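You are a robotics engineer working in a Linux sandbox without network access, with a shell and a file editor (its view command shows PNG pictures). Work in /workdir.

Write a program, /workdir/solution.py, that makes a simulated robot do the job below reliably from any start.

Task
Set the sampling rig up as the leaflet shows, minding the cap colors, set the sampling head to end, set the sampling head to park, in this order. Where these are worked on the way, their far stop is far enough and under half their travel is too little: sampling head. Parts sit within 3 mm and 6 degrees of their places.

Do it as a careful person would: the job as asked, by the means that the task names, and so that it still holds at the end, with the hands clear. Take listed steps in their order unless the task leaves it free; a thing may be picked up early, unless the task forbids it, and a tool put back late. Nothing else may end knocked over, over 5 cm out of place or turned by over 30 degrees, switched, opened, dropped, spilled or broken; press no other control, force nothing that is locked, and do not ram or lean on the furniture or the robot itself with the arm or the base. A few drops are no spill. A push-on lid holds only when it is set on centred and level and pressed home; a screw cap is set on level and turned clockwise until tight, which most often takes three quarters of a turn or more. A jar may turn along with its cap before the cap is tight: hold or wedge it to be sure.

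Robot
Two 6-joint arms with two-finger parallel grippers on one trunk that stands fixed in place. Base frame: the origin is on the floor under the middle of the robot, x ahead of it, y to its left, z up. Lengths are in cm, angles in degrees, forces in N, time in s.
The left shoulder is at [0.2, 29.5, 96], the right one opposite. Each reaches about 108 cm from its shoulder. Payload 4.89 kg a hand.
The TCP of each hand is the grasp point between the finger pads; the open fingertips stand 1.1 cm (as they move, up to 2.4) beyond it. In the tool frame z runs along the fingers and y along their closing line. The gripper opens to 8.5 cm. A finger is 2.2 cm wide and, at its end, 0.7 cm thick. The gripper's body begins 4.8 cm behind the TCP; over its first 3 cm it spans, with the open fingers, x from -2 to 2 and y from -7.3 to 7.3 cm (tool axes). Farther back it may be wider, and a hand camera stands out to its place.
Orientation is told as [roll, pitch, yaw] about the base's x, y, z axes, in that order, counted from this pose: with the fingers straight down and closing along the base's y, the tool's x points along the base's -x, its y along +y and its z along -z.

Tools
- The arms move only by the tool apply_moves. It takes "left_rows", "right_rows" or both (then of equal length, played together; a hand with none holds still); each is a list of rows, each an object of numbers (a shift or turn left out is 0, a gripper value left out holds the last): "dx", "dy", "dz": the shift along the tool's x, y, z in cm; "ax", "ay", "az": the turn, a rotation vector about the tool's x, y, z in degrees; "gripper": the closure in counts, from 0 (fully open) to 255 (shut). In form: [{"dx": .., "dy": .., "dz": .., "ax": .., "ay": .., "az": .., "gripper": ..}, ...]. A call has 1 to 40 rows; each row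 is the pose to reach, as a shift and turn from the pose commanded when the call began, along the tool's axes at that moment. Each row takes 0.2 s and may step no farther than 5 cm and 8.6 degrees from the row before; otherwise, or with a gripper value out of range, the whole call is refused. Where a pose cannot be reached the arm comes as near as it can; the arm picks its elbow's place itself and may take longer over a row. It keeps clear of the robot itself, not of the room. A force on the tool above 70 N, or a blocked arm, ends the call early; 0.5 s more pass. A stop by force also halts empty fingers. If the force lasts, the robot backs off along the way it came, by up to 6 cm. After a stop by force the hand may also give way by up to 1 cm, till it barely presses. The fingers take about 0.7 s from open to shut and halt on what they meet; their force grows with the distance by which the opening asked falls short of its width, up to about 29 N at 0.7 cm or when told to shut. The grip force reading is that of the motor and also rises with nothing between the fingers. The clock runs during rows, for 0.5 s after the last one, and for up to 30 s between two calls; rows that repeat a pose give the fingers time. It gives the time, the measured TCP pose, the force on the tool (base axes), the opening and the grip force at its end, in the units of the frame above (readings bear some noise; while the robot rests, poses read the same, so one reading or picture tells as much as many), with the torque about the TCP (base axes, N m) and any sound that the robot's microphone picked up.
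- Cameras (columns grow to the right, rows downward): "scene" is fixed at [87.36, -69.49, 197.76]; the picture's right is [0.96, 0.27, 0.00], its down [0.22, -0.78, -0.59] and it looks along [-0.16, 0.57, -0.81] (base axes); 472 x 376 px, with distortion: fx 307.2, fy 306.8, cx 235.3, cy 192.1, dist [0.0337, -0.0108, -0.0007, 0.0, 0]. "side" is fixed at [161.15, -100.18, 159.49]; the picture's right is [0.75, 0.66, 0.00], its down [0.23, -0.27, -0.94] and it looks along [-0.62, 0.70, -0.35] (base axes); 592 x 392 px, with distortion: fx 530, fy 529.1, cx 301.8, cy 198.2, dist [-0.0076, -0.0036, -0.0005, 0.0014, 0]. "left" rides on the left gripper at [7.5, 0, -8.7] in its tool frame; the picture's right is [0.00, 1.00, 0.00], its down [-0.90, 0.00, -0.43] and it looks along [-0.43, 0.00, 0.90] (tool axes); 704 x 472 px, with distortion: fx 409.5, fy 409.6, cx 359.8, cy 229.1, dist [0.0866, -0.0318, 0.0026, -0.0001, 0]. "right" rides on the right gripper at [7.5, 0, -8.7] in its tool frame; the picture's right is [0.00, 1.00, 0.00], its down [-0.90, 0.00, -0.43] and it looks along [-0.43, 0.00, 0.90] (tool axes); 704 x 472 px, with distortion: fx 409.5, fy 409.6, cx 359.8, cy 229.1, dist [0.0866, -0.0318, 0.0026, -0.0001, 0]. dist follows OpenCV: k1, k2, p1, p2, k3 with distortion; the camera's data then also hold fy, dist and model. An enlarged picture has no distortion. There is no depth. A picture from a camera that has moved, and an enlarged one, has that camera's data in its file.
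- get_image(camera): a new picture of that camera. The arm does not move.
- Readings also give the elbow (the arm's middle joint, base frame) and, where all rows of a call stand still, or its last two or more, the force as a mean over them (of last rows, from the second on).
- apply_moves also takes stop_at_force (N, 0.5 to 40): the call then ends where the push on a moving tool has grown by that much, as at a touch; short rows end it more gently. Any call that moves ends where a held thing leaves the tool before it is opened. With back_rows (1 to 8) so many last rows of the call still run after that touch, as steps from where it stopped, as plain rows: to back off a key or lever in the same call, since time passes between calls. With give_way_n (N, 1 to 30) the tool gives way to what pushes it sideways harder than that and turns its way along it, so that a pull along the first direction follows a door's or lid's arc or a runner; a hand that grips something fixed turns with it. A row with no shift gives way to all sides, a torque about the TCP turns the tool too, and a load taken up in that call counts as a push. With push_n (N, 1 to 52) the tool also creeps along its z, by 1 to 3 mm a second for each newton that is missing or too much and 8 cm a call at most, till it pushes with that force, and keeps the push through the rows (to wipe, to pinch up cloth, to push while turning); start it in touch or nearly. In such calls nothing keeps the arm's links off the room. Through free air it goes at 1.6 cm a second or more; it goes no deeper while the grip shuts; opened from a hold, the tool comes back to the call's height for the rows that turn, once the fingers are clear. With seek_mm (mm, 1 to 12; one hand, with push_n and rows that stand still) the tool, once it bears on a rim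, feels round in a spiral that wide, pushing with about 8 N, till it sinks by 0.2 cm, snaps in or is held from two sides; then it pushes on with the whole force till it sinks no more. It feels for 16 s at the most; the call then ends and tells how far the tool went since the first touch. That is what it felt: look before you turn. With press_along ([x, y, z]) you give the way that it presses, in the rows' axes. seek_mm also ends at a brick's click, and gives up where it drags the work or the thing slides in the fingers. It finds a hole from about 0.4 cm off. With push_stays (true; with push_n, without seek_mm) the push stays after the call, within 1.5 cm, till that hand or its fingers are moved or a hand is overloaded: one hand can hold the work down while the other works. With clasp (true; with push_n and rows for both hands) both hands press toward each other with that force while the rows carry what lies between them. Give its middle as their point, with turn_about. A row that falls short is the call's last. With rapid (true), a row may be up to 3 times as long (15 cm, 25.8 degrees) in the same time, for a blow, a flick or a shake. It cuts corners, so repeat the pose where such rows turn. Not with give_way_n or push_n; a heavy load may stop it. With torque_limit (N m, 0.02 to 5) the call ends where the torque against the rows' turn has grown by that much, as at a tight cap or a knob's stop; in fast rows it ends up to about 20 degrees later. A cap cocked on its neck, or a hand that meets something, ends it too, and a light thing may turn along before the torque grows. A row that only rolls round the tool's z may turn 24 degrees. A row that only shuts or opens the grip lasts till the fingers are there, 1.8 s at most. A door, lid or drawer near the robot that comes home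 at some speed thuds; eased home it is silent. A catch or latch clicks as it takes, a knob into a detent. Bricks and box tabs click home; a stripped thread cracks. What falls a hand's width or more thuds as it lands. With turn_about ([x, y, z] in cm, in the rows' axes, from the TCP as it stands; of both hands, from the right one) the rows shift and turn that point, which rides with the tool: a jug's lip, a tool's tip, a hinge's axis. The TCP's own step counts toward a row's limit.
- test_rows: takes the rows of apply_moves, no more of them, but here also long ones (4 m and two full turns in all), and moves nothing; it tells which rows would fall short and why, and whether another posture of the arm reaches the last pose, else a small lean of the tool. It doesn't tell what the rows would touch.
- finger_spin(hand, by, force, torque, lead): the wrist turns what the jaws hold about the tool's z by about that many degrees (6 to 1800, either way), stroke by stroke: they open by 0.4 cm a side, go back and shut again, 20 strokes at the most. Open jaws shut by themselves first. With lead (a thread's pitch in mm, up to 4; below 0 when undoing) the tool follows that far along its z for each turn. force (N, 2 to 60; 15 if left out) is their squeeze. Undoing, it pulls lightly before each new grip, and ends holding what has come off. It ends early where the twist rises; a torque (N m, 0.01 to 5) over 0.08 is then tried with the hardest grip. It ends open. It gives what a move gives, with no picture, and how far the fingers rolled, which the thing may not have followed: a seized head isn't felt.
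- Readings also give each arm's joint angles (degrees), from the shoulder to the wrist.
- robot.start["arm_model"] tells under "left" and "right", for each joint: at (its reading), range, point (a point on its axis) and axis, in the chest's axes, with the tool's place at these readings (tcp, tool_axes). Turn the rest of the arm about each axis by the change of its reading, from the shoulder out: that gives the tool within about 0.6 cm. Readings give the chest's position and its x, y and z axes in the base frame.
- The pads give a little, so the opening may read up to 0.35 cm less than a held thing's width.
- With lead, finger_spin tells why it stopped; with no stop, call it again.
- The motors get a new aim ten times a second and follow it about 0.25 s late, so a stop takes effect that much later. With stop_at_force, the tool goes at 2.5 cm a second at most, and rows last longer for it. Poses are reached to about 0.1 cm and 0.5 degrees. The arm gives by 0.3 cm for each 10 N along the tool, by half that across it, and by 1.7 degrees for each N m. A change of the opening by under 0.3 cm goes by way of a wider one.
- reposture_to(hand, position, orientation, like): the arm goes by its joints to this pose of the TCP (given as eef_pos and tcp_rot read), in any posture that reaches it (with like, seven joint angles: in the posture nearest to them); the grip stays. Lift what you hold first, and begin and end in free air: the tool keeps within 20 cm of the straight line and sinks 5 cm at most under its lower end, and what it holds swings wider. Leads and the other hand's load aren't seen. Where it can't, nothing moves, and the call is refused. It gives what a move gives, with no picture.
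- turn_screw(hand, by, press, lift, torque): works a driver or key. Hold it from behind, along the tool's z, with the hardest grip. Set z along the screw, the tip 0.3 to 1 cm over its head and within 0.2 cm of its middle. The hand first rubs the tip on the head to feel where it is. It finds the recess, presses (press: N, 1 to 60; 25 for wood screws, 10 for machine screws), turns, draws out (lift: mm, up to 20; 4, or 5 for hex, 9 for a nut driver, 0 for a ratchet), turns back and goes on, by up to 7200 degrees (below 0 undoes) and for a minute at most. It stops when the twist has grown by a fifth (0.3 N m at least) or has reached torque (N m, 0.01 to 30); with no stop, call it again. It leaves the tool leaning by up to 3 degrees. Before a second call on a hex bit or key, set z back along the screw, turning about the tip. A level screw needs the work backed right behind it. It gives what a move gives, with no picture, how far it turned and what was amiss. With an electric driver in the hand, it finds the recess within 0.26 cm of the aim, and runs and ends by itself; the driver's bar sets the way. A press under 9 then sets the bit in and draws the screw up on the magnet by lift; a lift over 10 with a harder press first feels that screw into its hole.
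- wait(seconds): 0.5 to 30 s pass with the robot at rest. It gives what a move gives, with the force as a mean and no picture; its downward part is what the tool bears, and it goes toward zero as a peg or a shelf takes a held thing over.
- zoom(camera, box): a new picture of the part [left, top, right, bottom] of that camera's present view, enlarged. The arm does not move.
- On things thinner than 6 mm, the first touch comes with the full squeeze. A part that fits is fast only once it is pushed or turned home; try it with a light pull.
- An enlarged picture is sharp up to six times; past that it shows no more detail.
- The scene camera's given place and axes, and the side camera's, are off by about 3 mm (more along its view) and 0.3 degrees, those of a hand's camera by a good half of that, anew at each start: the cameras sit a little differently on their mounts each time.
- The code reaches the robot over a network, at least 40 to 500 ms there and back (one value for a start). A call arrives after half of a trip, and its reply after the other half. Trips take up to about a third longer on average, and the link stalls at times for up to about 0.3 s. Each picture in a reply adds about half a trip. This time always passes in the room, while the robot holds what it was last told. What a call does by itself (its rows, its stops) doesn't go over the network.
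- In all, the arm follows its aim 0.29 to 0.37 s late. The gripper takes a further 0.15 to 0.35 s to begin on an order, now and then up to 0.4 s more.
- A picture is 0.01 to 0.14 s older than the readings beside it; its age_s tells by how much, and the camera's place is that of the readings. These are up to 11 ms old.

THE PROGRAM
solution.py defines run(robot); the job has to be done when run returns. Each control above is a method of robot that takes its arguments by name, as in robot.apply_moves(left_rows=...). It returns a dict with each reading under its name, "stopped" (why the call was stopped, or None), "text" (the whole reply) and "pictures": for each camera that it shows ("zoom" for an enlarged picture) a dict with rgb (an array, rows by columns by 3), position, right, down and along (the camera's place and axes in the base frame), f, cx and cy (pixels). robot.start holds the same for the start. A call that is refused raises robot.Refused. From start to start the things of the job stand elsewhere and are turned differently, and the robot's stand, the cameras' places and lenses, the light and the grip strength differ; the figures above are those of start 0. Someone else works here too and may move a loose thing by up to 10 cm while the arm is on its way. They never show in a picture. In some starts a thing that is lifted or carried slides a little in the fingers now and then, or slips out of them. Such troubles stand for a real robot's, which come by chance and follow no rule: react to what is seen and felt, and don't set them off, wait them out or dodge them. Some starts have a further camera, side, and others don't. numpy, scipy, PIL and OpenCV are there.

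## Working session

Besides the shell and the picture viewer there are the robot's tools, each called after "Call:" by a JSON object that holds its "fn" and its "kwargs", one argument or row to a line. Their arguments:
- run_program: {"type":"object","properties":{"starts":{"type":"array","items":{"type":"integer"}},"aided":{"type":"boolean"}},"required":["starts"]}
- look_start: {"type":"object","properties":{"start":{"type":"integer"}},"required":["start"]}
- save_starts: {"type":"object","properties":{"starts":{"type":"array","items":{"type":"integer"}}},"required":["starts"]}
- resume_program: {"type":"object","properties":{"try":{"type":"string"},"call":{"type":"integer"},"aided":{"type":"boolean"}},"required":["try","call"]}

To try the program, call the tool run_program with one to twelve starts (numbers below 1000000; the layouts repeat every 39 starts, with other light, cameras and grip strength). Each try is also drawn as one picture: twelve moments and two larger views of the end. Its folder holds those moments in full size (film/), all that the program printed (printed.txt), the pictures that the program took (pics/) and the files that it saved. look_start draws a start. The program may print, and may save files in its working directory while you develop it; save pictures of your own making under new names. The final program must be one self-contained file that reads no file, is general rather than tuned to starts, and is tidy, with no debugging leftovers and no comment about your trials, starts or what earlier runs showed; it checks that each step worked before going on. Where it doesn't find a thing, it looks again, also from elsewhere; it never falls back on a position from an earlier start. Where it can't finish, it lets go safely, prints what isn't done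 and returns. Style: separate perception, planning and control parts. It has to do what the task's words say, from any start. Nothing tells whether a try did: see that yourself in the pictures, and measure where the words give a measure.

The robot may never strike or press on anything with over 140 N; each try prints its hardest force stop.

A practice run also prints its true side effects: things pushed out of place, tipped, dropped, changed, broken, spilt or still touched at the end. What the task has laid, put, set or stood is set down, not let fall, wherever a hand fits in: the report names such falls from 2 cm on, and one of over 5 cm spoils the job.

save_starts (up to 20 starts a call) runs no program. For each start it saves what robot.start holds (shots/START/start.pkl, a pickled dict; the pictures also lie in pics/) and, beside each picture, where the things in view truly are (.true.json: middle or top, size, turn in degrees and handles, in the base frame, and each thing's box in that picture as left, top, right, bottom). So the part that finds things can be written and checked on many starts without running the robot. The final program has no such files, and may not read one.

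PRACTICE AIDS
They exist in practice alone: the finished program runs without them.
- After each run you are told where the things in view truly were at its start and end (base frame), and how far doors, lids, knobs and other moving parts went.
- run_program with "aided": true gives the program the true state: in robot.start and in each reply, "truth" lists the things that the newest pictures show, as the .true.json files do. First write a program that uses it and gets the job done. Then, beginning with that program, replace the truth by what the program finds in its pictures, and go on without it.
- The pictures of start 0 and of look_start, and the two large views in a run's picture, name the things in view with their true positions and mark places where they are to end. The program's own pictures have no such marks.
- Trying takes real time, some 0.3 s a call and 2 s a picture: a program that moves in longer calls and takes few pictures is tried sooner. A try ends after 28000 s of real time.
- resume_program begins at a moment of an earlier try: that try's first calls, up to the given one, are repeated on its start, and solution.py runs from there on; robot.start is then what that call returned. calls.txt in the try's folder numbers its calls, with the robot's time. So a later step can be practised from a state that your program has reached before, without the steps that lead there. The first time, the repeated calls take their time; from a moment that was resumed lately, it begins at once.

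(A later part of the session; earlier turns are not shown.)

```bash
cd /workdir; wc -l src/*.py; cat src/a_geometry.py src/b_shapes.py
```

```text
   170 src/a_geometry.py
   217 src/b_shapes.py
   136 src/c_views.py
   225 src/d_rig.py
   281 src/e_parts.py
   219 src/f_routes.py
   412 src/g_moves.py
   202 src/h_arm.py
   266 src/i_scout.py
   202 src/j_handler.py
   121 src/k_job.py
   609 src/z_weights.py
  3060 total
import base64
import itertools
import lzma
from collections import Counter
from dataclasses import dataclass, field
from functools import cache, cached_property, reduce

import cv2
import numpy as np
from scipy import ndimage
from scipy.spatial.transform import Rotation, Slerp

# =====================================================================================
# Geometry (cm, degrees; a pose is a 4 x 4 matrix)
# =====================================================================================

UP = np.array([0.0, 0.0, 1.0])
TOOL_DOWN = np.diag([-1.0, 1.0, -1.0])
OTHER = {"left": "right", "right": "left"}


def unit(v):
    v = np.asarray(v, float)
    return v / np.maximum(np.linalg.norm(v, axis=-1, keepdims=True), 1e-12)


def dot(a, b):
    return np.einsum("...i,...i", a, b)


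def turn(rotvec):
    return Rotation.from_rotvec(np.array(rotvec, float), degrees=True).as_matrix()


def turn_of(R):
    return Rotation.from_matrix(np.array(R, float)).as_rotvec(degrees=True)


def heading(azimuth):
    a = np.radians(azimuth)
    return np.stack([np.cos(a), np.sin(a), 0 * a], axis=-1)


def azimuth_of(v):
    return np.degrees(np.arctan2(v[..., 1], v[..., 0]))


def angle_between(a, b):
    return np.degrees(np.arccos(np.clip(dot(unit(a), unit(b)), -1, 1)))


def pose(p=(0, 0, 0), R=None):
    p, R = np.asarray(p, float), np.eye(3) if R is None else np.asarray(R, float)
    T = np.zeros(np.broadcast_shapes(p.shape[:-1], R.shape[:-2]) + (4, 4))
    T[..., :3, :3], T[..., :3, 3], T[..., 3, 3] = R, p, 1.0
    return T


def inverse(T):
    Rt = np.swapaxes(T[..., :3, :3], -1, -2)
    return pose(-(Rt @ T[..., :3, 3:])[..., 0], Rt)


def apply(T, points):
    """Points (n, 3) or one point, carried by a pose or by each of many poses."""
    points = np.asarray(points, float)
    if points.ndim == 1:
        return T[..., :3, :3] @ points + T[..., :3, 3]
    return points @ np.swapaxes(T[..., :3, :3], -1, -2) + T[..., None, :3, 3]


def shifted(T, by):
    return pose(T[..., :3, 3] + by, T[..., :3, :3])


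def nudged(T, step):
    """The pose shifted by step[:3] and turned by step[3:], both in its own axes."""
    return T @ pose(step[:3], turn(step[3:]))


def frame_along(p, z, x_hint=(1.0, 0.0, 0.0)):
    z = unit(z)
    y = np.cross(z, x_hint)
    y = unit(y if np.linalg.norm(y) > 1e-3 else np.cross(z, [0.0, 1.0, 0.0]))
    return pose(p, np.stack([np.cross(y, z), y, z], axis=-1))


def signed_angle(a, b, axis):
    return np.degrees(np.arctan2(dot(np.cross(a, b), axis), dot(a, b) - dot(a, axis) * dot(b, axis)))


def wrap(angle, middle=0.0):
    return (angle - middle + 180.0) % 360.0 - 180.0 + middle


class Kinematics:
    """Closed-form kinematics of one arm, in the elbow and wrist posture that it starts in."""

    def __init__(self, start, side):
        model = start["arm_model"][side]
        joints = [i for i, (low, high) in enumerate(model["range"]) if high > low]
        chest = pose(start["chest position"], np.array(start["chest axes"], float).T)
        points = apply(chest, np.array(model["point"], float)[joints])
        axes = unit(np.array(model["axis"], float)[joints] @ chest[:3, :3].T)
        tool = chest @ pose(model["tcp"], np.array(model["tool_axes"], float).T)
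        self.joints = joints
        self.at = np.array(model["at"], float)[joints]
        self.range = np.array(model["range"], float)[joints]
        self.base = np.array([points[0, 0], points[0, 1], points[1, 2]])
        self.hand = dot(tool[:3, 3] - points[4], tool[:3, 2])
        wrist = tool[:3, 3] - self.hand * tool[:3, 2]
        across = np.cross(UP, unit(np.cross(axes[1], UP)))
        across *= np.sign(dot(np.cross(across, UP), wrist - self.base))
        self.offset = dot(wrist - self.base, across)
        self.link_offsets = dot(points[1:4] - self.base, across)
        flat = points[1:4] - np.outer(self.link_offsets, across)
        self.upper, self.fore = np.linalg.norm(np.diff(flat, axis=0), axis=1)
        stub = np.cross(tool[:3, 2], across)
        self.stub = dot(wrist - flat[2], unit(stub))
        self.signs = np.sign([axes[0, 2], *dot(axes[1:4], across), dot(axes[4], stub), dot(axes[5], tool[:3, 2])])
        self.zero = self._solve(tool)[0]

    def _solve(self, T):
        z = T[..., :3, 2]
        wrist = T[..., :3, 3] - self.hand * z
        d = wrist - self.base
        pan = azimuth_of(d) - np.degrees(np.arcsin(np.clip(self.offset / np.hypot(d[..., 0], d[..., 1]), -1, 1)))
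        out, across = heading(pan), heading(pan + 90)
        stub = unit(np.cross(z, across))
        knuckle = wrist - self.stub * stub
        r, h = dot(knuckle - self.base, out), knuckle[..., 2] - self.base[2]
        span = np.hypot(r, h)
        bend = np.arccos(np.clip((span**2 - self.upper**2 - self.fore**2) / (2 * self.upper * self.fore), -1, 1))
        lift = np.arctan2(r, h) - np.arctan2(self.fore * np.sin(bend), self.upper + self.fore * np.cos(bend))
        pitch = signed_angle(UP, stub, across) - np.degrees(lift + bend)
        raw = np.stack([pan, np.degrees(lift), np.degrees(bend), pitch,
                        signed_angle(across, z, stub), signed_angle(stub, T[..., :3, 0], z)], axis=-1)
        elbow = self.base + self.upper * (np.sin(lift)[..., None] * out + np.cos(lift)[..., None] * UP)
        forearm_end = knuckle - (self.offset - self.link_offsets[2]) * across
        chain = np.stack([self.base + self.link_offsets[0] * across, elbow + self.link_offsets[0] * across,
                          elbow + self.link_offsets[2] * across, forearm_end, knuckle, wrist,
                          T[..., :3, 3] - 14.0 * z], axis=-2)
        return raw, chain, np.minimum(self.upper + self.fore - span - 0.7, np.hypot(d[..., 0], d[..., 1]) - 24)

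    def solve(self, T):
        """Joint angles, points along the links, and the room left to the arm's limits (< 0: out of reach)."""
        raw, chain, spare = self._solve(T)
        q = wrap(self.at + self.signs * (raw - self.zero), self.range.mean(axis=1))
        to_limit = np.minimum(q - self.range[:, 0], self.range[:, 1] - q)
        to_limit[..., 2] = self.range[2, 1] - q[..., 2]
        to_singular = 90 - np.abs(np.abs(raw[..., 4]) - 90)
        room = np.minimum(spare, np.minimum(to_limit.min(axis=-1) - 4, to_singular - 17) / 4)
        return q, chain, room

    def forward(self, q):
        pan, lift, bend, pitch, swing, roll = np.moveaxis(self.zero + self.signs * (np.asarray(q) - self.at), -1, 0)
        out, across = heading(pan), heading(pan + 90)

        def slope(angle):
            return np.sin(np.radians(angle))[..., None] * out + np.cos(np.radians(angle))[..., None] * UP

        def swung(v, axis, angle):
            return np.cos(np.radians(angle))[..., None] * v + np.sin(np.radians(angle))[..., None] * np.cross(axis, v)

        stub = slope(lift + bend + pitch)
        z = swung(across, stub, swing)
        x = swung(stub, z, roll)
        p = (self.base + self.offset * across + self.upper * slope(lift) + self.fore * slope(lift + bend)
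             + self.stub * stub + self.hand * z)
        return pose(p, np.stack([x, np.cross(z, x), z], axis=-1))
from a_geometry import *  # build: drop

# =====================================================================================
# Shapes of the hand, the rig and the parts
# =====================================================================================


@dataclass
class Solid:
    """A box or an upright cylinder, with its half sizes, about the origin of pose T."""
    name: str
    T: np.ndarray
    half: np.ndarray
    round: bool = False

    def carried(self, T, name=None):
        return Solid(name or self.name, T @ self.T, self.half, self.round)

    def distance(self, points):
        """How far points are from the surface (< 0 inside)."""
        x, y, z = np.tensordot(self.T[:3, :3].T, points - self.T[:3, 3], (1, -1))
        if self.round:
            over = np.sqrt(x * x + y * y) - self.half[0], np.abs(z) - self.half[2]
        else:
            over = np.abs(x) - self.half[0], np.abs(y) - self.half[1], np.abs(z) - self.half[2]
        return np.sqrt(sum(np.maximum(d, 0) ** 2 for d in over)) + np.minimum(reduce(np.maximum, over), 0)

    def entry(self, eye, rays):
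        """How far each ray from the eye goes before it enters the solid; infinity where it misses."""
        start, rays = (eye - self.T[:3, 3]) @ self.T[:3, :3], rays @ self.T[:3, :3] + 1e-12
        near, far = (-start - np.sign(rays) * self.half) / rays, (-start + np.sign(rays) * self.half) / rays
        enter, leave = near.max(axis=-1), far.min(axis=-1)
        if self.round:
            a, b = dot(rays[..., :2], rays[..., :2]), rays[..., :2] @ start[:2]
            square = b * b - a * (start[:2] @ start[:2] - self.half[0] ** 2)
            root = np.sqrt(np.maximum(square, 0))
            enter = np.where(square > 0, np.maximum(near[..., 2], (-b - root) / a), np.inf)
            leave = np.minimum(far[..., 2], (-b + root) / a)
        return np.where((enter < leave) & (leave > 0), enter, np.inf)

    def corners(self):
        """Points whose convex hull is the solid."""
        if self.round:
            return apply(self.T, np.vstack([circle(self.half[0], z) for z in (-self.half[2], self.half[2])]))
        return apply(self.T, np.array(list(itertools.product(*zip(-self.half, self.half)))))


def circle(radius, z, centre=(0.0, 0.0), count=32):
    return heading(np.arange(count) * 360.0 / count) * radius + [centre[0], centre[1], z]


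def box(name, x, y, z):
    spans = np.array([x, y, z], float)
    return Solid(name, pose(spans.mean(axis=1)), np.ptp(spans, axis=1) / 2)


def cylinder(name, radius, z, centre=(0.0, 0.0)):
    return Solid(name, pose([*centre, np.mean(z)]), np.array([radius, radius, np.ptp(z) / 2]), True)


# --- The hand, in tool axes ---

FULL_GAP, PAD_HALF = 8.5, 1.1
CAMERA_MOUNT = pose([7.5, 0.0, -8.73], turn([0, -25.45, 0]) @ turn([0, 0, 90]))


def fingertip(gap):
    """How far the fingertips stand beyond the TCP at this opening."""
    return np.sqrt(5.75**2 - (gap / 2 - 0.57) ** 2) - 3.3


def beads(start, end, radius, spacing):
    count = int(np.ceil(np.linalg.norm(np.subtract(end, start)) / spacing)) + 1
    return np.column_stack([np.linspace(start, end, count), np.full(count, radius)])


def lattice(x, y, z, radius=0.0):
    return np.array([(*p, radius) for p in itertools.product(x, y, z)])


def finger_balls(gap):
    """Both fingers with their links, as rows of x, y, z, radius."""
    h, tip = gap / 2, fingertip(gap)
    crank = np.radians(46 * (1 - gap / FULL_GAP))
    knuckle = (3.06 + 3.15 * np.cos(crank) + 0.61 * np.sin(crank), -8.35 + 3.15 * np.sin(crank) - 0.61 * np.cos(crank))
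    one = np.vstack(
        [lattice(np.linspace(-PAD_HALF, PAD_HALF, 5), [h, h + 0.72], tip - np.array([0, 0.6, 1.2, 2.0, 2.9, 3.75])),
         lattice([-0.8, 0, 0.8], [h + 1.4], tip - np.array([0.6, 1.3, 2.1, 2.9, 3.6])),
         lattice([-0.8, 0, 0.8], [h + 0.9, h + 1.8], [tip - 4.4], 0.65)]
        + [beads((x, h + 2.75, tip - 5.0), (x, *knuckle), 0.68, 0.9) for x in (-0.5, 0.5)]
        + [beads((x, h + 0.9, tip - 5.2), (x, 1.3, -7.7), 0.65, 1.0) for x in (-1.35, 1.35)])
    return np.vstack([one, one * [1, -1, 1, 1]])


def pad_balls(gap):
    return lattice(np.linspace(-PAD_HALF, PAD_HALF, 3), [-gap / 2, gap / 2], fingertip(gap) - np.array([0, 0.9, 1.8, 2.8]))


HAND_BODY = np.vstack([
    beads((0, -0.8, -6.7), (0, 0.8, -6.7), 2.0, 0.8), beads((0, -2.6, -8.5), (0, 2.6, -8.5), 2.0, 1.3),
    np.column_stack([circle(3.0, -10.7, count=12), np.full(12, 0.9)]), beads((0, 0, -12.3), (0, 0, -19), 4.0, 2.3),
    lattice([-4.9, -3.7], [-1.0, 1.0], [-8.9, -10.3, -11.7], 0.9),
    beads((3.7, 0, -12.5), (7, 0, -11), 0.8, 1.2), lattice([8.15], [-0.5, 0.5], [-10.1], 2.2)])
LINK_RADII = (7.0, 6.5, 5.8, 5.5, 5.5, 3.9)


def link_balls(chain):
    """Balls along the arm's links, for the chains of Kinematics.solve."""
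    out = []
    for k, (radius, count) in enumerate(zip(LINK_RADII, (8, 3, 9, 4, 4, 3))):
        share = np.linspace(0.15 if k == 0 else 0, 1.3 if k in (3, 4) else 1, count)[:, None]
        centres = chain[..., k, None, :] * (1 - share) + chain[..., k + 1, None, :] * share
        out.append(np.concatenate([centres, np.full(centres.shape[:-1] + (1,), radius)], axis=-1))
    return np.concatenate(out, axis=-2)


ROBOT_SOLIDS = [cylinder("robot", 4, (70, 150), (-3, 0)), box("robot", (-12, 8), (-14, 14), (148, 170)),
                box("robot", (-12, 17), (-54, 54), (60, 81))]


def waiting_arm(side):
    """The solids of the parked arm on the left (side 1) or on the right (side -1)."""
    return [cylinder("robot", 7, (85, 146), (18, 35 * side)), box("robot", (-2, 18), (25 * side, 41 * side), (130, 146)),
            box("robot", (0, 36), (45 * side, 82 * side), (130, 166))]


# --- The stage: origin in the middle of the plate's top, x toward the gantry, y toward PARK ---

BENCH_HEIGHT, PLATE_HEIGHT = 90.7, 1.4
BLOCK_SEAT = (-4.0, -11.8)
CUP_SEATS = {"wash": (-4.0, 5.0), "waste": (-4.0, 0.2)}
LABELS = {"park": (3.5, 16.2), "end": (3.5, -16.2)}
RING_RADIUS, RING_HEIGHT, STOP_HEIGHT = 2.05, 0.92, 0.88
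RINGS = [cylinder("ring", RING_RADIUS, (0, RING_HEIGHT), seat) for seat in CUP_SEATS.values()]
STOPS = [solid.carried(pose([*BLOCK_SEAT, 0], turn([0, 0, half_turn])))
         for half_turn in (0, 180)
         for solid in (box("stop", (2.07, 2.75), (5.2, 6.8), (0, STOP_HEIGHT)),
                       box("stop", (2.07, 2.75), (-6.8, -5.2), (0, STOP_HEIGHT)),
                       box("stop", (-1.2, 1.2), (7.57, 8.25), (0, STOP_HEIGHT)))]
LABEL_HALF = (1.0, 2.5)
PLATE = box("plate", (-10, 10), (-23, 23), (-PLATE_HEIGHT, 0))
GANTRY = [box("gantry", (6.6, 9.1), (-22.5, 22.5), (13.6, 16.2))] + [
    solid for s in (-1, 1) for solid in (box("gantry", (7, 9.1), (20.4 * s, 22.6 * s), (0, 16.2)),
                                         box("gantry", (5.2, 10), (19.8 * s, 23 * s), (0, 0.7)))]

# --- The head: origin in the middle of its top, axes as the stage's ---

HEAD_PARK, HEAD_TRAVEL, HEAD_HEIGHT = 16.2, 32.4, 16.05
HEAD_BODY = box("head", (-5.45, 5.0), (-4.7, 4.7), (-3.0, 0))
KNOB = cylinder("knob", 1.0, (1.35, 3.65), (8.0, 0))
HEAD_SOLIDS = [HEAD_BODY, box("head", (5.0, 10.5), (-2.9, 2.9), (-2.6, 0.6)), KNOB]
POCKETS = ((1.25, 2.8), (1.25, -2.8))
POCKET_DEPTH = 2.45
SYRINGE_HOLE = (-4.0, 0.0)

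# --- The parts board: origin under its middle on the bench, y toward the stage ---

BOARD = box("board", (-10, 10), (-11.5, 11.5), (0, 0.6))
SLEEVE = cylinder("sleeve", 1.1, (0.6, 10.6), (6.6, -8.8))
BOARD_RACKS = [box("rack", (-3.05, 0), (-6.6, 10.8), (0.6, 1.9)), box("rack", (4.45, 8.7), (1.25, 10.7), (0.6, 1.9)),
               cylinder("rack", 1.95, (0.6, 1.2), (6.6, -2.4)), cylinder("rack", 1.95, (0.6, 1.2), (-6.6, -8.9))]
BENCH = box("bench", (-15, 90), (-24, 125), (-30, 0))
WORK_TOP = box("work top", (-12.8, 17.3), (-21, 58), (-1, 20))
APPARATUS = [box("apparatus", (22, 90), (5, 125), (0, 14)), box("apparatus", (27, 90), (55, 125), (0, 120))]
PLUG = box("plug", (12.8, 15), (-15, -10.5), (0, 0.65))

# --- The leaflet: origin in the middle of its foot, x up the page, y to its left, z out of it ---

LEAFLET_BY_BOARD = pose([-6.8, 83.2, 0], turn([0, -60, 0]))
LEAFLET_SOLIDS = [box("leaflet", (0, 30.6), (-21.2, 21.2), (-0.6, 0)),
                  box("leaflet", (0, 26), (-21.2, 21.2), (-12, 0))]


# --- The parts: origin in the middle of the foot, z up ---


@dataclass
class Kind:
    """grip_heights: where the pads may end, best first.

    sections: the part's convex pieces and its openings (flat discs), each named by its class in the label maps.
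    """
    name: str
    height: float
    width: float
    grip_heights: tuple
    sections: list

    @property
    def middle(self):
        return self.height / 2 * UP


CAP_COLOURS = ("red", "yellow", "green", "blue", "white")
WELL_PITCH, WELL_DEPTH = 2.9, 2.0
WELLS = [(0.0, WELL_PITCH * k) for k in (2, 1, 0, -1, -2)]
HUB_HEIGHT = 9.8
KINDS = {kind.name: kind for kind in (
    [Kind(f"{colour} vial", 4.7, 1.5, (2.45, 3.0, 1.4, 3.6),
          [cylinder(f"{colour} cap", 0.74, (3.6, 4.7)), cylinder("vial body", 0.72, (0.04, 3.6))])
     for colour in CAP_COLOURS]
    + [Kind(f"{colour} cup", 4.2, 3.2, (1.5, 2.3, 0.7),
            [cylinder(f"{colour} cup", 1.6, (0.08, 4.2)), cylinder("mouth", 1.29, (4.2, 4.21))])
       for colour in ("cream", "orange")]
    + [Kind("rinse vial", 6.2, 2.8, (3.1, 4.1, 1.8, 4.9),
            [cylinder("black cap", 1.38, (4.9, 6.2)), cylinder("rinse body", 1.36, (0.05, 4.9))]),
       Kind("block", 2.6, 4.0, (0.6, 1.1, 1.6),
            [box("block", (-2, 2), (-7.5, 7.5), (0, 2.6))] + [cylinder("well", 0.9, (2.6, 2.61), well) for well in WELLS]),
       Kind("syringe", 12.7, 2.2, (10.15,),
            [cylinder("hub", 1.1, (HUB_HEIGHT, 11.4)), cylinder("plunger", 0.58, (12.4, 12.7)),
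             cylinder("barrel", 0.5, (3.9, HUB_HEIGHT)), cylinder("needle", 0.1, (0, 3.9))])])}
UNSURVEYED = Kind("whatever stands on and around the board", 0, 0, (), [
    box("parts", (-15, 20), (-24, 14), (0, 7)), box("parts", (-15, -9), (14, 45), (0, 6.5)), cylinder("parts", 1.2, (0, 14), (6.6, -8.8))])
KNOB_KIND, KNOB_FOOT = Kind("knob", 2.3, 2.2, (0.2, 0.8), []), pose([8.0, 0, 1.35])
CLASSES = (["nothing"] + [f"{colour} cap" for colour in CAP_COLOURS]
           + ["vial body", "black cap", "rinse body", "cream cup", "orange cup", "mouth", "block", "well",
              "hub", "plunger", "barrel", "needle", "plug"])
```

```bash
cd /workdir; cat src/c_views.py src/d_rig.py
```

```text
from b_shapes import *  # build: drop

# =====================================================================================
# Perception: pictures, and fitting solids to their outlines
# =====================================================================================


class View:
    """An undistorted picture with the pose of its camera (x right, y down, z along)."""

    def __init__(self, picture, camera, gap=FULL_GAP):
        self.camera = camera
        self.f, self.centre = float(picture["f"]), np.array([picture["cx"], picture["cy"]], float) - 0.5
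        self.rgb = np.ascontiguousarray(picture["rgb"])
        if np.any(picture.get("dist", 0)):
            def matrix(fx, fy):
                return np.array([[fx, 0, self.centre[0]], [0, fy, self.centre[1]], [0, 0, 1]])
            dist, lens = np.array(picture["dist"], float), matrix(self.f, picture.get("fy", self.f))
            self.f *= max(1.0, 1.0 + dist[0] + dist[1])
            maps = cv2.initUndistortRectifyMap(lens, dist, None, matrix(self.f, self.f), self.rgb.shape[1::-1], cv2.CV_32FC1)
            self.rgb = cv2.remap(self.rgb, *maps, cv2.INTER_CUBIC, borderMode=cv2.BORDER_REPLICATE)
        axes = np.stack([picture["right"], picture["down"], picture["along"]], axis=1)
        self.reported = pose(picture["position"], Rotation.from_matrix(axes).as_matrix())
        self.T = self.reported
        self.size = np.array(self.rgb.shape[1::-1])
        self.gap = gap

    @property
    def eye(self):
        return self.T[:3, 3]

    def project(self, points, T=None):
        T = self.T if T is None else T
        local = (np.asarray(points, float) - T[:3, 3]) @ T[:3, :3]
        return self.centre + self.f * local[..., :2] / np.maximum(local[..., 2:], 0.5)

    def rays(self, uv):
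        xy = (np.asarray(uv, float) - self.centre) / self.f
        return unit(np.concatenate([xy, np.ones_like(xy[..., :1])], axis=-1) @ self.T[:3, :3].T)

    def scale_at(self, point):
        """Pixels to the cm."""
        return self.f / max(dot(point - self.eye, self.T[:3, 2]), 0.5)

    def inside(self, uv, margin=2):
        return np.all((uv >= margin) & (uv <= self.size - 1 - margin), axis=-1)

    @cached_property
    def fingers(self):
        """The pixels that the hand's own fingers cover."""
        mask = np.zeros(self.rgb.shape[:2], np.uint8)
        balls = finger_balls(self.gap)
        balls = balls[balls[:, 2] > -6.5]
        surface = (balls[:, None, :3] + balls[:, None, 3:] * np.vstack([np.eye(3), -np.eye(3)])).reshape(2, -1, 3)
        for finger in self.project(apply(self.reported @ inverse(CAMERA_MOUNT), surface)):
            cv2.fillConvexPoly(mask, cv2.convexHull(np.round(finger).astype(np.int32)), 1)
        return mask > 0

    def rectified(self, T, x, y):
        """The picture laid on the plane z = 0 of pose T, on the grid x (rows) by y (columns), and where it is seen."""
        grid = np.stack(np.broadcast_arrays(x[:, None], y[None, :], 0.0), axis=-1)
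        uv = self.project(grid @ T[:3, :3].T + T[:3, 3]).astype(np.float32)
        return cv2.remap(self.rgb, uv[..., 0], uv[..., 1], cv2.INTER_LINEAR), self.inside(uv)


def sample(image, uv):
    uv = np.asarray(uv, float)
    return ndimage.map_coordinates(image, [uv[..., 1], uv[..., 0]], order=1, mode="nearest")


def pick(image, uv):
    column, row = np.moveaxis(np.clip(np.round(uv), 0, np.array(image.shape[1::-1]) - 1).astype(int), -1, 0)
    return image[row, column]


def outline(view, corners, T, spacing=2.5):
    """Points (in the solid's own axes) along the outline of a convex solid, and their outward normals in the picture."""
    uv = view.project(apply(T, corners))
    order = cv2.convexHull(uv.astype(np.float32), clockwise=False, returnPoints=False)[:, 0]
    order = np.append(order, order[0])
    steps = np.diff(uv[order], axis=0)
    run = np.concatenate([[0.0], np.cumsum(np.linalg.norm(steps, axis=1))])
    at = (np.arange(np.clip(int(run[-1] / spacing), 8, 160)) + 0.5)
    at *= run[-1] / len(at)
    side = np.clip(np.searchsorted(run, at) - 1, 0, len(steps) - 1)
    share = ((at - run[side]) / np.maximum(np.diff(run)[side], 1e-9))[:, None]
    points = corners[order[side]] * (1 - share) + corners[order[side + 1]] * share
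    return points, unit(steps[side][:, ::-1] * [1, -1])


def find_edges(image, uv, normals, reach):
    """Where the image falls most steeply going outward: the offset (pixels) and the height of that step."""
    along = np.arange(-np.ceil(reach) - 2, np.ceil(reach) + 2.1, 0.5)
    profile = sample(image, uv[:, None] + along[:, None] * normals[:, None])
    fall = -ndimage.gaussian_filter1d(profile, 1.6, axis=1, order=1)
    nearness = np.exp(-0.5 * (along / (1.5 * reach)) ** 2)
    best = 4 + np.argmax((fall * nearness)[:, 4:-4], axis=1)
    rows = np.arange(len(uv))
    before, peak, after = (fall[rows, best + k] for k in (-1, 0, 1))
    fraction = np.clip(0.5 * (before - after) / np.minimum(before - 2 * peak + after, -1e-9), -1, 1)
    return along[best] + 0.5 * fraction, profile[rows, best - 4] - profile[rows, best + 4]


@dataclass
class Marks:
    """Outline points of a solid, with the lines in one picture on which they were found."""
    view: View
    points: np.ndarray
    normals: np.ndarray
    found: np.ndarray
    sought: int

    def misfit(self, T, camera=None):
        return dot(self.view.project(apply(T, self.points), camera) - self.found, self.normals)


def mark_edges(view, image, points, normals, T, reach, least_step):
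    uv = view.project(apply(T, points))
    offset, step = find_edges(image, uv, normals, reach)
    seen = view.inside(uv, reach + 2)
    keep = seen & (step > least_step)
    return Marks(view, points[keep], normals[keep], (uv + offset[:, None] * normals)[keep], int(seen.sum()))


def robust_solve(misfit, count, prior, width=1.0):
    """Least squares that sets outliers aside. prior(x) gives further residuals that are always believed."""
    x = np.zeros(count)
    for _ in range(6):
        r, p = misfit(x), prior(x)
        columns = [x + 1e-3 * e for e in np.eye(count)]
        J = np.stack([misfit(c) - r for c in columns], axis=1) / 1e-3
        P = np.stack([prior(c) - p for c in columns], axis=1) / 1e-3
        w = 1 / (1 + (r / width) ** 2)
        information = J.T @ (w[:, None] * J) + P.T @ P + 1e-6 * np.eye(count)
        x = x - np.linalg.solve(information, J.T @ (w * r) + P.T @ p)
    return x, information
from c_views import *  # build: drop

# =====================================================================================
# Perception: the stage, its head, the parts board and the leaflet
# =====================================================================================

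MAP_STEP = 0.25
MAP_X, MAP_Y = np.arange(10, 115, MAP_STEP), np.arange(-95, 115, MAP_STEP)


def tints(rgb):
    """How red, green and blue each pixel is, whatever its brightness."""
    r, g, b = np.moveaxis(rgb.astype(np.float32), -1, 0)
    total = r + g + b + 30
    return (r - np.maximum(g, b)) / total, (g - np.maximum(r, b)) / total, (b - r) / total


def on_map(layer, points):
    return sample(layer, (points[..., 1::-1] - [MAP_Y[0], MAP_X[0]]) / MAP_STEP)


def map_peaks(layer, count, apart, least):
    peaks = np.argwhere((layer == ndimage.maximum_filter(layer, int(apart / MAP_STEP))) & (layer > least))
    peaks = peaks[np.argsort(-layer[tuple(peaks.T)])[:count]]
    return np.column_stack([MAP_X[peaks[:, 0]], MAP_Y[peaks[:, 1]], np.zeros(len(peaks))])


def level_step(T, step):
    """The pose shifted by step[:3] and turned about the vertical by step[3]."""
    return nudged(T, [*step[:3], 0, 0, step[3]])


def stage_features():
    """The corners of each dark thing on the white plate. The stops are bevelled toward the block."""
    labels = [np.array([(x + a * LABEL_HALF[0], y + b * LABEL_HALF[1], 0) for a in (-1, 1) for b in (-1, 1)])
              for x, y in LABELS.values()]
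    stops = []
    for stop in STOPS:
        corners = stop.corners()
        thin = int(np.argmin(stop.half[:2]))
        outward = np.eye(3)[thin] * np.sign(stop.T[thin, 3] - BLOCK_SEAT[thin])
        bevelled = (dot(corners - stop.T[:3, 3], outward) < 0) & (corners[:, 2] > 0.1)
        stops.append(np.vstack([corners[~bevelled], corners[bevelled] + 0.25 * outward, corners[bevelled] - 0.25 * UP]))
    return labels + [ring.corners() for ring in RINGS] + stops


def stage_maps(views):
    """Plan views of the bench: the best evidence from any picture for red, green, dark marks and bare white."""
    maps = np.zeros((4, len(MAP_X), len(MAP_Y)), np.float32)
    for view in views:
        plan, seen = view.rectified(pose((BENCH_HEIGHT + PLATE_HEIGHT) * UP), MAP_X, MAP_Y)
        red, green, blue = tints(cv2.GaussianBlur(plan, (0, 0), 2.0))
        light = plan.min(axis=-1).astype(np.float32)
        ground = cv2.morphologyEx(light, cv2.MORPH_CLOSE, np.ones((9, 9)))
        white = np.clip(ground / np.percentile(light[seen], 97) * 3 - 1.2, 0, 1) if seen.any() else 0 * light
        dark = 1 - light / (ground + 1)
        bare = white * np.clip(1 - 5 * cv2.blur(dark, (5, 5)), 0, 1) * np.clip(2 - np.abs(blue) / 0.06, 0, 1)
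        maps = np.maximum(maps, seen * np.clip([red / 0.2, green / 0.08, 1.6 * dark * white, bare], 0, 1.5))
    return maps


def find_stage(views):
    """The stage's pose, guessed from its labels, rings and stops and then fitted; None if it is not seen."""
    red, green, dark, bare = stage_maps(views)
    marks = np.vstack([circle(1.85, 0, seat, 12) for seat in CUP_SEATS.values()] + [[s.T[:3, 3]] * 3 for s in STOPS])
    blank = np.vstack([lattice([-0.2, 6.5], np.arange(-20, 21, 4.0), [0]), lattice([-4], [-16, -12, -8, 10, 14, 18], [0])])
    turns = turn(np.arange(0, 360, 1.0)[:, None] * UP)
    guesses = []
    for label, layer in (("end", red), ("park", green)):
        for spot in map_peaks(cv2.GaussianBlur(layer, (0, 0), 3.0), 40, 3.0, 0.3):
            T = pose(spot - turns @ [*LABELS[label], 0] + (BENCH_HEIGHT + PLATE_HEIGHT) * UP, turns)
            score = 2 * on_map(dark, apply(T, marks)).mean(axis=-1) + 2 * on_map(bare, apply(T, blank[:, :3])).mean(axis=-1)
            for name, tint in (("end", red), ("park", green)):
                spots = apply(T, np.array([[*LABELS[name], 0]]) + np.outer([-1.6, 0, 1.6, -4.5, 4.5], [0, 1, 0]))
                values = np.minimum(on_map(tint, spots), 1)
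                score += values[:, :3].mean(axis=-1) - 0.5 * values[:, 3:].mean(axis=-1)
            guesses.append((score.max(), T[np.argmax(score)]))
    fits = [fit_stage(views, T, (1.0, 0.6, 0.35)) for _, T in sorted(guesses, key=lambda g: -g[0])[:3]]
    best = max(fits, key=lambda fit: fit.features, default=None)
    return best.T if best and best.features >= 6 else None


@dataclass
class StageFit:
    T: np.ndarray
    features: int
    mounts: dict


def fit_stage(views, T, reaches, mounts=None):
    """Fits the stage to the edges of its features. With mounts, the hand cameras' mounting errors are fitted too."""
    features, sides = stage_features(), list(mounts or {})
    images = [-view.rgb.min(axis=-1).astype(np.float32) / np.percentile(view.rgb, 90) for view in views]
    errors = np.array([mounts[side] for side in sides]).reshape(-1, 6)

    def cameras(change):
        offsets = {side: nudged(np.eye(4), error) for side, error in zip(sides, errors + change.reshape(-1, 6))}
        return {id(view): view.reported @ offsets[view.camera] if view.camera in offsets else view.T for view in views}

    def misfit(x):
        moved, placed = level_step(T, x), cameras(x[5:])
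        return np.concatenate([m.misfit(moved, placed[id(m.view)]) for m in marks]) + x[4]

    def prior(x):
        height = T[2, 3] + x[2] - BENCH_HEIGHT - PLATE_HEIGHT
        return np.concatenate([x[:5] * [0.5, 0.5, 0.5, 0.5, 10], [5 * height], 20 * (errors.ravel() + x[5:])])

    for reach in reaches:
        marks = []
        for view, image in zip(views, images):
            for corners in features:
                if view.inside(view.project(apply(T, corners)), 6).all():
                    pixels = max(2.0, reach * view.scale_at(apply(T, corners[0])))
                    found = mark_edges(view, image, *outline(view, corners, T, 3.0), T, pixels, 0.2)
                    if len(found.points) > 0.6 * found.sought:
                        marks.append(found)
        if not marks:
            return StageFit(T, 0, mounts)
        x, _ = robust_solve(misfit, 5 + errors.size, prior, max(0.7, 2 * reach))
        placed = cameras(x[5:])
        for view in views:
            view.T = placed[id(view)]
        T, errors = level_step(T, x), errors + x[5:].reshape(-1, 6)
    matched = sum(np.sum(np.abs(m.misfit(T)) < 1.0) > 0.6 * m.sought for m in marks)
    return StageFit(T, int(matched), dict(zip(sides, errors)))


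def find_board(views, stage):
    """The pose of the blue parts board; None if it is not seen."""
    total, count = np.zeros((2, len(MAP_X), len(MAP_Y)), np.float32)
    for view in views:
        plan, seen = view.rectified(pose((BENCH_HEIGHT + 0.6) * UP), MAP_X, MAP_Y)
        total += seen * np.clip(tints(plan)[2] / 0.1, -1, 1)
        count += seen
    blue = cv2.GaussianBlur(total / np.maximum(count, 1), (0, 0), 2.0)
    rim = [outline_of_box(BOARD.half[:2] + grow) for grow in (-1.0, 1.0)]
    guesses = []
    for spot in map_peaks(cv2.blur(blue, (72, 72)), 6, 12.0, 0.1):
        shifts = lattice(*[np.arange(-6, 6.1, 0.5)] * 2, [BENCH_HEIGHT])[:, :3]
        T = pose(spot + shifts[:, None], turn(np.arange(0, 180, 2.0)[:, None] * UP)).reshape(-1, 4, 4)
        score = on_map(blue, apply(T, rim[0])).mean(axis=-1) - on_map(blue, apply(T, rim[1])).mean(axis=-1)
        guesses.append((score.max(), T[np.argmax(score)]))
    score, T = max(guesses, key=lambda g: g[0], default=(0, None))
    if score < 0.7:
        return None
    if apply(inverse(T), stage[:3, 3])[1] < 0:
        T = level_step(T, [0, 0, 0, 180])
    return fit_board(views, shifted(T, (stage[2, 3] - PLATE_HEIGHT - T[2, 3]) * UP), (0.9, 0.5, 0.3))


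def outline_of_box(half, count=8):
    along = np.linspace(-0.9, 0.9, count)
    return np.array([(*(np.array(p) * half), 0) for s in (-1, 1) for t in along for p in ((s, t), (t, s))])


def fit_board(views, T, reaches):
    images = [tints(view.rgb)[2] for view in views]
    for reach in reaches:
        marks = [mark_edges(view, image, *outline(view, BOARD.corners(), T, 4.0), T,
                            max(2.0, reach * view.scale_at(T[:3, 3])), 0.12) for view, image in zip(views, images)]
        x, _ = robust_solve(lambda x: np.concatenate([m.misfit(level_step(T, [*x[:2], 0, x[2]])) for m in marks]),
                            3, lambda x: x)
        T = level_step(T, [*x[:2], 0, x[2]])
    return T


def fit_head(views, stage):
    """How far the head is from PARK, by its red knob; None if the knob is not seen."""
    images = [np.clip(tints(view.rgb)[0] / 0.25, 0, 1) for view in views]

    def head(travel):
        return stage @ pose([0, HEAD_PARK, HEAD_HEIGHT]) @ pose(np.multiply.outer(travel, [0, -1, 0]))

    travels = np.arange(-1, HEAD_TRAVEL + 1, 0.1)
    probes = apply(head(travels), circle(0.7, 3.2, KNOB.T[:2, 3], 8))
    redness = sum((sample(image, view.project(probes)) * view.inside(view.project(probes))).mean(axis=1)
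                  for view, image in zip(views, images))
    travel = travels[np.argmax(ndimage.gaussian_filter1d(redness, 3))]
    for reach in (0.5, 0.25):
        marks = [mark_edges(view, image, *outline(view, KNOB.corners(), head(travel)), head(travel),
                            reach * view.scale_at(head(travel)[:3, 3]), 0.4) for view, image in zip(views, images)]
        if sum(len(m.points) for m in marks) < max(0.5 * sum(m.sought for m in marks), 20):
            return None
        travel += robust_solve(lambda x: np.concatenate([m.misfit(head(travel + x[0])) + x[1] for m in marks]),
                               2, lambda x: x)[0][0]
    return travel


@dataclass
class Panel:
    """A leaflet panel in which a row of red arrows leads coloured things to their places, PARK side first.

    pitch: from one arrow to the next (down, right); rise: from an arrowhead up to its thing's colour.
    """
    middle: tuple
    pitch: tuple
    rise: float
    colours: dict


VIAL_PANEL = Panel((19.0, -5.0, 0.0), (0.21, 1.17), 2.7, {
    "red": (0.09, -0.05, -0.04), "yellow": (0.07, 0.02, -0.09), "green": (-0.04, 0.05, -0.01),
    "blue": (-0.05, -0.03, 0.08), "white": (0.0, 0.0, 0.0)})
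CUP_PANEL = Panel((19.0, -14.5, 0.0), (0.36, 2.12), 1.8, {"cream": (0.04, 0.02, -0.06), "orange": (0.2, -0.04, -0.16)})


def read_panel(view, leaflet, panel):
    """The colours of a panel's things from left to right; None if they cannot be made out."""
    step, names = 0.04, list(panel.colours)
    page, _ = view.rectified(leaflet, panel.middle[0] - np.arange(-7, 6, step), panel.middle[1] - np.arange(-7, 7, step))
    page = page / np.percentile(page.reshape(-1, 3), 85, axis=0).astype(np.float32)
    red = cv2.GaussianBlur(page[..., 0] - 3 * page[..., 1] + 2 * page[..., 1:].min(axis=-1), (0, 0), 0.12 / step)
    red -= cv2.blur(red, (int(1.1 / step), 1))
    matches = []
    for size, slant in itertools.product(np.arange(0.82, 1.19, 0.03), (-0.06, 0, 0.06)):
        offsets = np.outer(np.arange(len(names)), np.add(panel.pitch, [slant, 0])) * size / step
        arrows = np.min([np.roll(red, -np.round(offset).astype(int), axis=(0, 1)) for offset in offsets], axis=0)
        first = np.unravel_index(np.argmax(arrows), arrows.shape)
        matches.append((arrows.max(), first + offsets - [size * panel.rise / step, 0]))
    strength, things = max(matches, key=lambda match: match[0])
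    ink = cv2.blur(page * np.maximum(1 - page.min(axis=-1, keepdims=True), 0) ** 3, (int(0.4 / step),) * 2)
    shades = pick(ink, things[:, ::-1])
    shades = shades / (shades.sum(axis=1, keepdims=True) + 1e-9) - 1 / 3
    likest = np.linalg.norm(shades[:, None] - np.array(list(panel.colours.values())), axis=-1).argmin(axis=1)
    return [names[k] for k in likest] if strength > 0.1 and len(set(likest)) == len(names) else None
```

```bash
cd /workdir; cat src/e_parts.py
```

```text
from d_rig import *  # build: drop
from z_weights import WEIGHTS  # build: drop

# =====================================================================================
# Perception: the loose parts
# =====================================================================================

LAYERS = [("down", 3, 16), ("conv", 16, 16), ("down", 16, 32), ("conv", 32, 32), ("down", 32, 32), ("conv", 32, 32),
          ("down", 32, 32), ("conv", 32, 32), ("conv", 32, 32), ("up", 32, 32), ("conv", 32, 32), ("up", 32, 32),
          ("conv", 32, 32), ("up", 32, 16), ("conv", 16, 32), ("out", 32, len(CLASSES))]
OPENINGS = ("mouth", "well")
LARGEST_SCALE = 27.0
PAD_MIDDLE = np.array([0.0, 0.0, 1.5])


@cache
def network():
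    """Matrix and bias of each layer. WEIGHTS holds, for each, the columns' scales, the bias and the rounded matrix."""
    data, at, layers = lzma.decompress(base64.b85decode("".join(WEIGHTS.split()))), 0, []
    for kind, inputs, outputs in LAYERS:
        rows, columns = inputs * {"down": 4, "conv": 9}.get(kind, 1), outputs * (4 if kind == "up" else 1)
        scale, bias = np.frombuffer(data, np.float16, 2 * columns, at).astype(np.float32).reshape(2, columns)
        layers.append((np.frombuffer(data, np.int8, rows * columns, at + 4 * columns).reshape(rows, columns) * scale, bias))
        at += (4 + rows) * columns
    return layers


def classify(rgb, white):
    """The probability of each class at every second pixel, by a small U-shaped convolutional network."""
    height, width = rgb.shape[:2]
    x = np.pad((np.sqrt(rgb / np.float32(white)) - 0.7) * 4, ((0, -height % 16), (0, -width % 16), (0, 0)), mode="edge")
    skips = []
    for (kind, inputs, outputs), (matrix, bias) in zip(LAYERS, network()):
        h, w = x.shape[:2]
        if kind == "down":
            skips.append(x)
            x = np.maximum(x.reshape(h // 2, 2, w // 2, -1).swapaxes(1, 2).reshape(h // 2, w // 2, -1) @ matrix + bias, 0)
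        elif kind == "conv":
            padded = np.pad(x, ((1, 1), (1, 1), (0, 0)))
            rows = np.concatenate([padded[:, k:k + w] for k in range(3)], axis=-1)
            total = sum(rows[k:k + h] @ part for k, part in enumerate(np.split(matrix, 3)))
            x = np.maximum(total + bias + (x if inputs == outputs else 0), 0)
        elif kind == "up":
            x = (x @ matrix + bias).reshape(h, w, 2, -1).swapaxes(1, 2).reshape(2 * h, 2 * w, -1) + skips.pop()
        else:
            x = x @ matrix + bias
    x = np.exp(x - x.max(axis=-1, keepdims=True))[:height // 2, :width // 2]
    return x / x.sum(axis=-1, keepdims=True)


def label(view, focus):
    """Adds the class maps to a view, working at a size that suits things as far away as the focus."""
    size = 2 * np.round(view.size / 2 * min(1.0, LARGEST_SCALE / view.scale_at(focus))).astype(int)
    chances = classify(cv2.resize(view.rgb, tuple(size), interpolation=cv2.INTER_AREA), np.percentile(view.rgb, 85) + 10)
    view.labels = np.round(255 * np.moveaxis(chances, -1, 0)).astype(np.uint8)
    return view


def class_map(view, names):
    total = view.labels[[CLASSES.index(name) for name in set(names)]].sum(axis=0, dtype=np.float32) / 255
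    return cv2.resize(total, tuple(view.size), interpolation=cv2.INTER_LINEAR)


def in_sight(view, points, solids, slack=0.3):
    """Which points lie in the picture, hidden neither by the hand's fingers nor by the solids."""
    uv = view.project(points)
    seen = view.inside(uv) & ~pick(view.fingers, uv) & ((points - view.eye) @ view.T[:3, 2] > 1)
    rays, lengths = unit(points - view.eye), np.linalg.norm(points - view.eye, axis=-1)
    middle = points.reshape(-1, 3).mean(axis=0)
    spread, toward = np.linalg.norm(points - middle, axis=-1).max(), unit(middle - view.eye)
    for solid in solids:
        if np.linalg.norm(np.cross(solid.T[:3, 3] - view.eye, toward)) < spread + np.linalg.norm(solid.half):
            seen &= solid.entry(view.eye, rays) > lengths - slack
    return seen


@dataclass(eq=False)
class Part:
    """A loose part, with the name of the seat that it is in, and the views that showed it where it now is.

    faint: it was once thought gone and then found in the same place, so a passing glance is not enough to doubt it.
    """
    kind: Kind
    T: np.ndarray
    seat: str = None
    views: list = field(default_factory=list)
    faint: bool = False

    @property
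    def middle(self):
        return apply(self.T, self.kind.middle)

    def solids(self):
        return [section.carried(self.T, "part") for section in self.kind.sections if section.name not in OPENINGS]


def compare(kind, T, view, occluders):
    """How well a part at T matches a view (0 to 1), and the area (sq cm) and the share of it that are in sight."""
    sections, middle = [section.carried(T) for section in kind.sections if section.name != "needle"], apply(T, kind.middle)
    scale = view.scale_at(middle)
    if scale > view.f / 6 or not view.inside(view.project(middle), -6 * scale):
        return 0.0, 0.0, 0.0
    uv = view.project(np.vstack([section.corners() for section in sections]))
    step = max(1.0, 0.08 * kind.width * scale)
    low, high = np.maximum(uv.min(axis=0), -view.size), np.minimum(uv.max(axis=0), 2 * view.size)
    grid = np.stack(np.meshgrid(*[np.arange(a, b, step) for a, b in zip(low, high)]), axis=-1).reshape(-1, 2)
    rays = view.rays(grid)
    entries = np.stack([section.entry(view.eye, rays) for section in sections])
    hit = np.isfinite(entries.min(axis=0))
    seen = hit.any() and in_sight(view, view.eye + rays[hit] * entries.min(axis=0)[hit, None], occluders, 0.1)
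    if not np.any(seen):
        return 0.0, 0.0, 0.0
    classes = np.array([CLASSES.index(section.name) for section in sections])[entries.argmin(axis=0)[hit][seen]]
    chances = pick(np.moveaxis(view.labels, 0, -1), (grid[hit][seen] + 0.5) * view.labels.shape[2] / view.size[0] - 0.5) / 255
    present, counts = np.unique(classes, return_counts=True)
    match = np.average([chances[classes == c, c].mean() for c in present], weights=np.sqrt(counts))
    return float(match), seen.sum() * (step / scale) ** 2, seen.mean()


def agreement(kind, T, views, occluders):
    """The match over all views that show enough of the part, and how many do."""
    matches = [match for match, area, _ in (compare(kind, T, view, occluders) for view in views) if area > 0.4 * kind.width**2]
    return (float(np.mean(matches)) if matches else 0.0), len(matches)


def part_marks(kind, T, view, occluders, reach):
    """The outlines of a part's sections as found in the class maps of one view."""
    marks, openings = [], [section.name for section in kind.sections if section.name in OPENINGS]
    bodies = [section for section in kind.sections if section.name not in OPENINGS]
    pixels = max(2.5, reach * view.scale_at(apply(T, kind.middle)))
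    for section in kind.sections:
        if section.name in OPENINGS and dot(unit(view.eye - apply(T, section.T[:3, 3])), T[:3, 2]) < 0.3:
            continue
        points, normals = outline(view, section.corners(), T, 3.0)
        others = [body.carried(T) for body in bodies if body is not section and section.name not in OPENINGS]
        inward = apply(T, points + 0.08 * unit(section.T[:3, 3] - points))
        keep = in_sight(view, apply(T, points), occluders) & in_sight(view, inward, others, 0.15)
        if keep.sum() > 2:
            image = class_map(view, [section.name] + openings)
            marks.append(mark_edges(view, image, points[keep], normals[keep], T, pixels, 0.3))
    return marks


def fit_part(kind, T, views, occluders, reaches, stiffness=None):
    """Fits a part's pose to its outlines. stiffness(T) gives residuals that hold the pose to what is known of it."""
    centre, spin = pose(kind.middle), 100.0 if kind.sections[0].round else 0.1
    for reach in reaches:
        marks = [m for view in views for m in part_marks(kind, T, view, occluders, reach) if len(m.points)]
        if not marks:
            break

        def moved(x):
            return nudged(T @ centre, x) @ inverse(centre)

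        def misfit(x):
            at = moved(x)
            return np.concatenate([m.misfit(at) for m in marks])

        def prior(x):
            return np.concatenate([x * [1, 1, 1, 0.1, 0.1, spin], stiffness(moved(x)) if stiffness else []])

        T = moved(robust_solve(misfit, 6, prior, max(1.0, 6 * reach))[0])
    return T


def standing_on(level):
    """A stiffness that keeps a part upright with its foot at this height."""
    return lambda T: 3000 * np.array([T[0, 2], T[1, 2], 0.2 * (T[2, 3] - level)])


def lying_on(level, kind):
    """A stiffness that keeps a part on its side, resting at this height."""
    return lambda T: 3000 * np.array([T[2, 2], 0.2 * (apply(T, kind.middle)[2] - level - kind.sections[0].half[0])])


def held_like(expected, tool):
    """A stiffness that lets a held part sink and pivot between the pads, and hardly do anything else."""
    def stiffness(T):
        motion = inverse(tool) @ T @ inverse(expected) @ tool
        shift, up = apply(motion, PAD_MIDDLE) - PAD_MIDDLE, tool[2, :3]
        return np.concatenate([80 * shift - 55 * dot(shift, up) * up, turn_of(motion[:3, :3]) * [20, 2.5, 20]])
    return stiffness


def fit_held(kind, expected, tool, view):
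    """The pose of a held part from the picture of the hand that holds it: as expected, unless it has plainly shifted."""
    ends = np.outer([0, kind.height], UP)

    def evidence(T):
        match, area, _ = compare(kind, T, view, [])
        departure = np.linalg.norm(apply(T, ends) - apply(expected, ends), axis=1).mean()
        return (match - 0.4) * area * view.scale_at(apply(T, kind.middle)) ** 2 / (1 + 0.08 * min(departure, 2.0))

    def refined(T):
        return fit_part(kind, T, [view], [], (0.4, 0.25, 0.2), held_like(T, tool))

    best = refined(expected)
    if compare(kind, best, view, [])[0] < 0.8:
        pads = tool @ pose(PAD_MIDDLE)
        slips = [nudged(pads, [x, 0, z, 0, pivot, 0]) @ inverse(pads) @ expected
                 for x in (-1, -0.5, 0, 0.5, 1) for z in (-0.6, 0, 0.6, 1.2) for pivot in (-45, -30, -18, -8, 0, 8, 18, 30, 45)]
        other = max(map(refined, sorted(slips, key=evidence)[-4:]), key=evidence)
        best = other if evidence(other) > 1.2 * max(evidence(best), 0) else best
    seen_to_move = np.linalg.norm(np.cross(apply(best, ends) - apply(expected, ends), unit(apply(expected, ends) - view.eye)), axis=1)
    return best if seen_to_move.max() > 0.22 and evidence(best) > 1.1 * max(evidence(expected), 0) else expected


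class Ballot:
    """A grid of points in a box, on which views vote for the classes that they show there."""

    def __init__(self, views, region, shut_out):
        self.views, self.shape = views, np.ceil(region.half / 0.2).astype(int)
        cells = (np.indices(self.shape).reshape(3, -1).T + 0.5) / self.shape
        self.points = apply(region.T, (2 * cells - 1) * region.half)
        allowed = np.all([solid.distance(self.points) > 0 for solid in shut_out], axis=0)
        self.sights, self.count = [], np.zeros(len(self.points), np.float32)
        for view in views:
            uv = view.project(self.points)
            seen = np.flatnonzero(allowed & view.inside(uv) & ~pick(view.fingers, uv))
            self.sights.append((seen, np.round(uv[seen]).astype(np.int16)))
            self.count[seen] += 1

    def spots(self, name, apart, count):
        """The likeliest places of a class, best first."""
        total = np.zeros_like(self.count)
        for view, (seen, uv) in zip(self.views, self.sights):
            total[seen] += class_map(view, [name])[uv[:, 1], uv[:, 0]]
        score = np.where(total > 1.2, total / (self.count + 0.5), 0).reshape(self.shape) ** 2
        score = ndimage.gaussian_filter(score, apart / 1.6, mode="constant")
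        peaks = np.flatnonzero((score == ndimage.maximum_filter(score, 2 * int(apart / 0.8) + 1)) & (score > 0.02))
        return self.points[peaks[np.argsort(-score.ravel()[peaks])[:count]]]


def attitudes(kind):
    """Orientations in which to try a part first."""
    if kind.name == "block":
        leans = turn([[0, 0, 0], [12, 0, 0], [-12, 0, 0], [0, 14, 0], [0, -14, 0]])
        return (turn(np.arange(0, 180, 4.0)[:, None] * UP)[:, None] @ leans).reshape(-1, 3, 3)
    tilts = range(15, 181, 15) if kind.name != "syringe" else (15, 60, 75, 90)
    return turn([[0, 0, 0]] + [tilt * heading(azimuth) for tilt in tilts
                               for azimuth in np.linspace(0, 360, int(24 * np.sin(np.radians(tilt))) + 1, endpoint=False)])


def guess_poses(kind, spot, views, floor):
    """The best few poses that put the part's first section (the block: one of its wells) at the spot."""
    R = attitudes(kind)
    anchors = [section.T[:3, 3] for section in (kind.sections[1:] if kind.name == "block" else kind.sections[:1])]
    T = np.concatenate([pose(spot - R @ anchor, R) for anchor in anchors])
    bodies = [section for section in kind.sections if section.name not in OPENINGS]
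    probes = np.vstack([(b.corners()[::4 if b.round else 1] - b.T[:3, 3]) * 0.75 + b.T[:3, 3] for b in bodies])
    holes = np.array([s.T[:3, 3] for s in kind.sections if s.name in OPENINGS]).reshape(-1, 3)
    score = -0.3 * len(views) * np.maximum(floor - 0.3 - apply(T, probes)[..., 2].min(axis=1), 0)
    for view in views:
        score += pick(class_map(view, [s.name for s in kind.sections]), view.project(apply(T, probes))).mean(axis=1)
        if len(holes):
            facing = dot(unit(view.eye - spot), T[:, :3, 2]) > 0.2
            score += 0.5 * facing * (pick(class_map(view, OPENINGS), view.project(apply(T, holes))).mean(axis=1) - 0.3)
    return T[np.argsort(-score)[:3]]


def find_part(kind, ballot, occluders, floor, known, likely):
    """The best match for a part of this kind other than the known ones, the likely poses first; None if none is good."""
    sign, size = ("well", 1.2) if kind.name == "block" else (kind.sections[0].name, min(kind.width, 2.4))
    best, best_match = None, 0.55
    places = [(apply(T, kind.sections[0].T[:3, 3]), [T]) for T in likely] + [(spot, []) for spot in ballot.spots(sign, size, 5)]
    for spot, poses in places:
        if any(solid.distance(spot) < 0.3 for part in known if part.kind is kind for solid in part.solids()):
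            continue
        near = sorted((view for view in ballot.views if view.inside(view.project(spot))), key=lambda v: -v.scale_at(spot))[:6]
        if poses and agreement(kind, poses[0], near, occluders)[0] < 0.25:
            continue
        for T in poses or guess_poses(kind, spot, near, floor):
            T = fit_part(kind, T, near, occluders, (0.3, 0.2) if poses else (0.8, 0.4, 0.25))
            match, count = agreement(kind, T, near, occluders)
            middle = apply(T, kind.middle)
            clear = middle[2] > floor and all(np.linalg.norm(part.middle - middle) > 1.0 for part in known)
            if match > best_match and count >= 2 and clear:
                best, best_match = Part(kind, T, views=near), match
            if best_match > 0.8:
                return best
    return best
```

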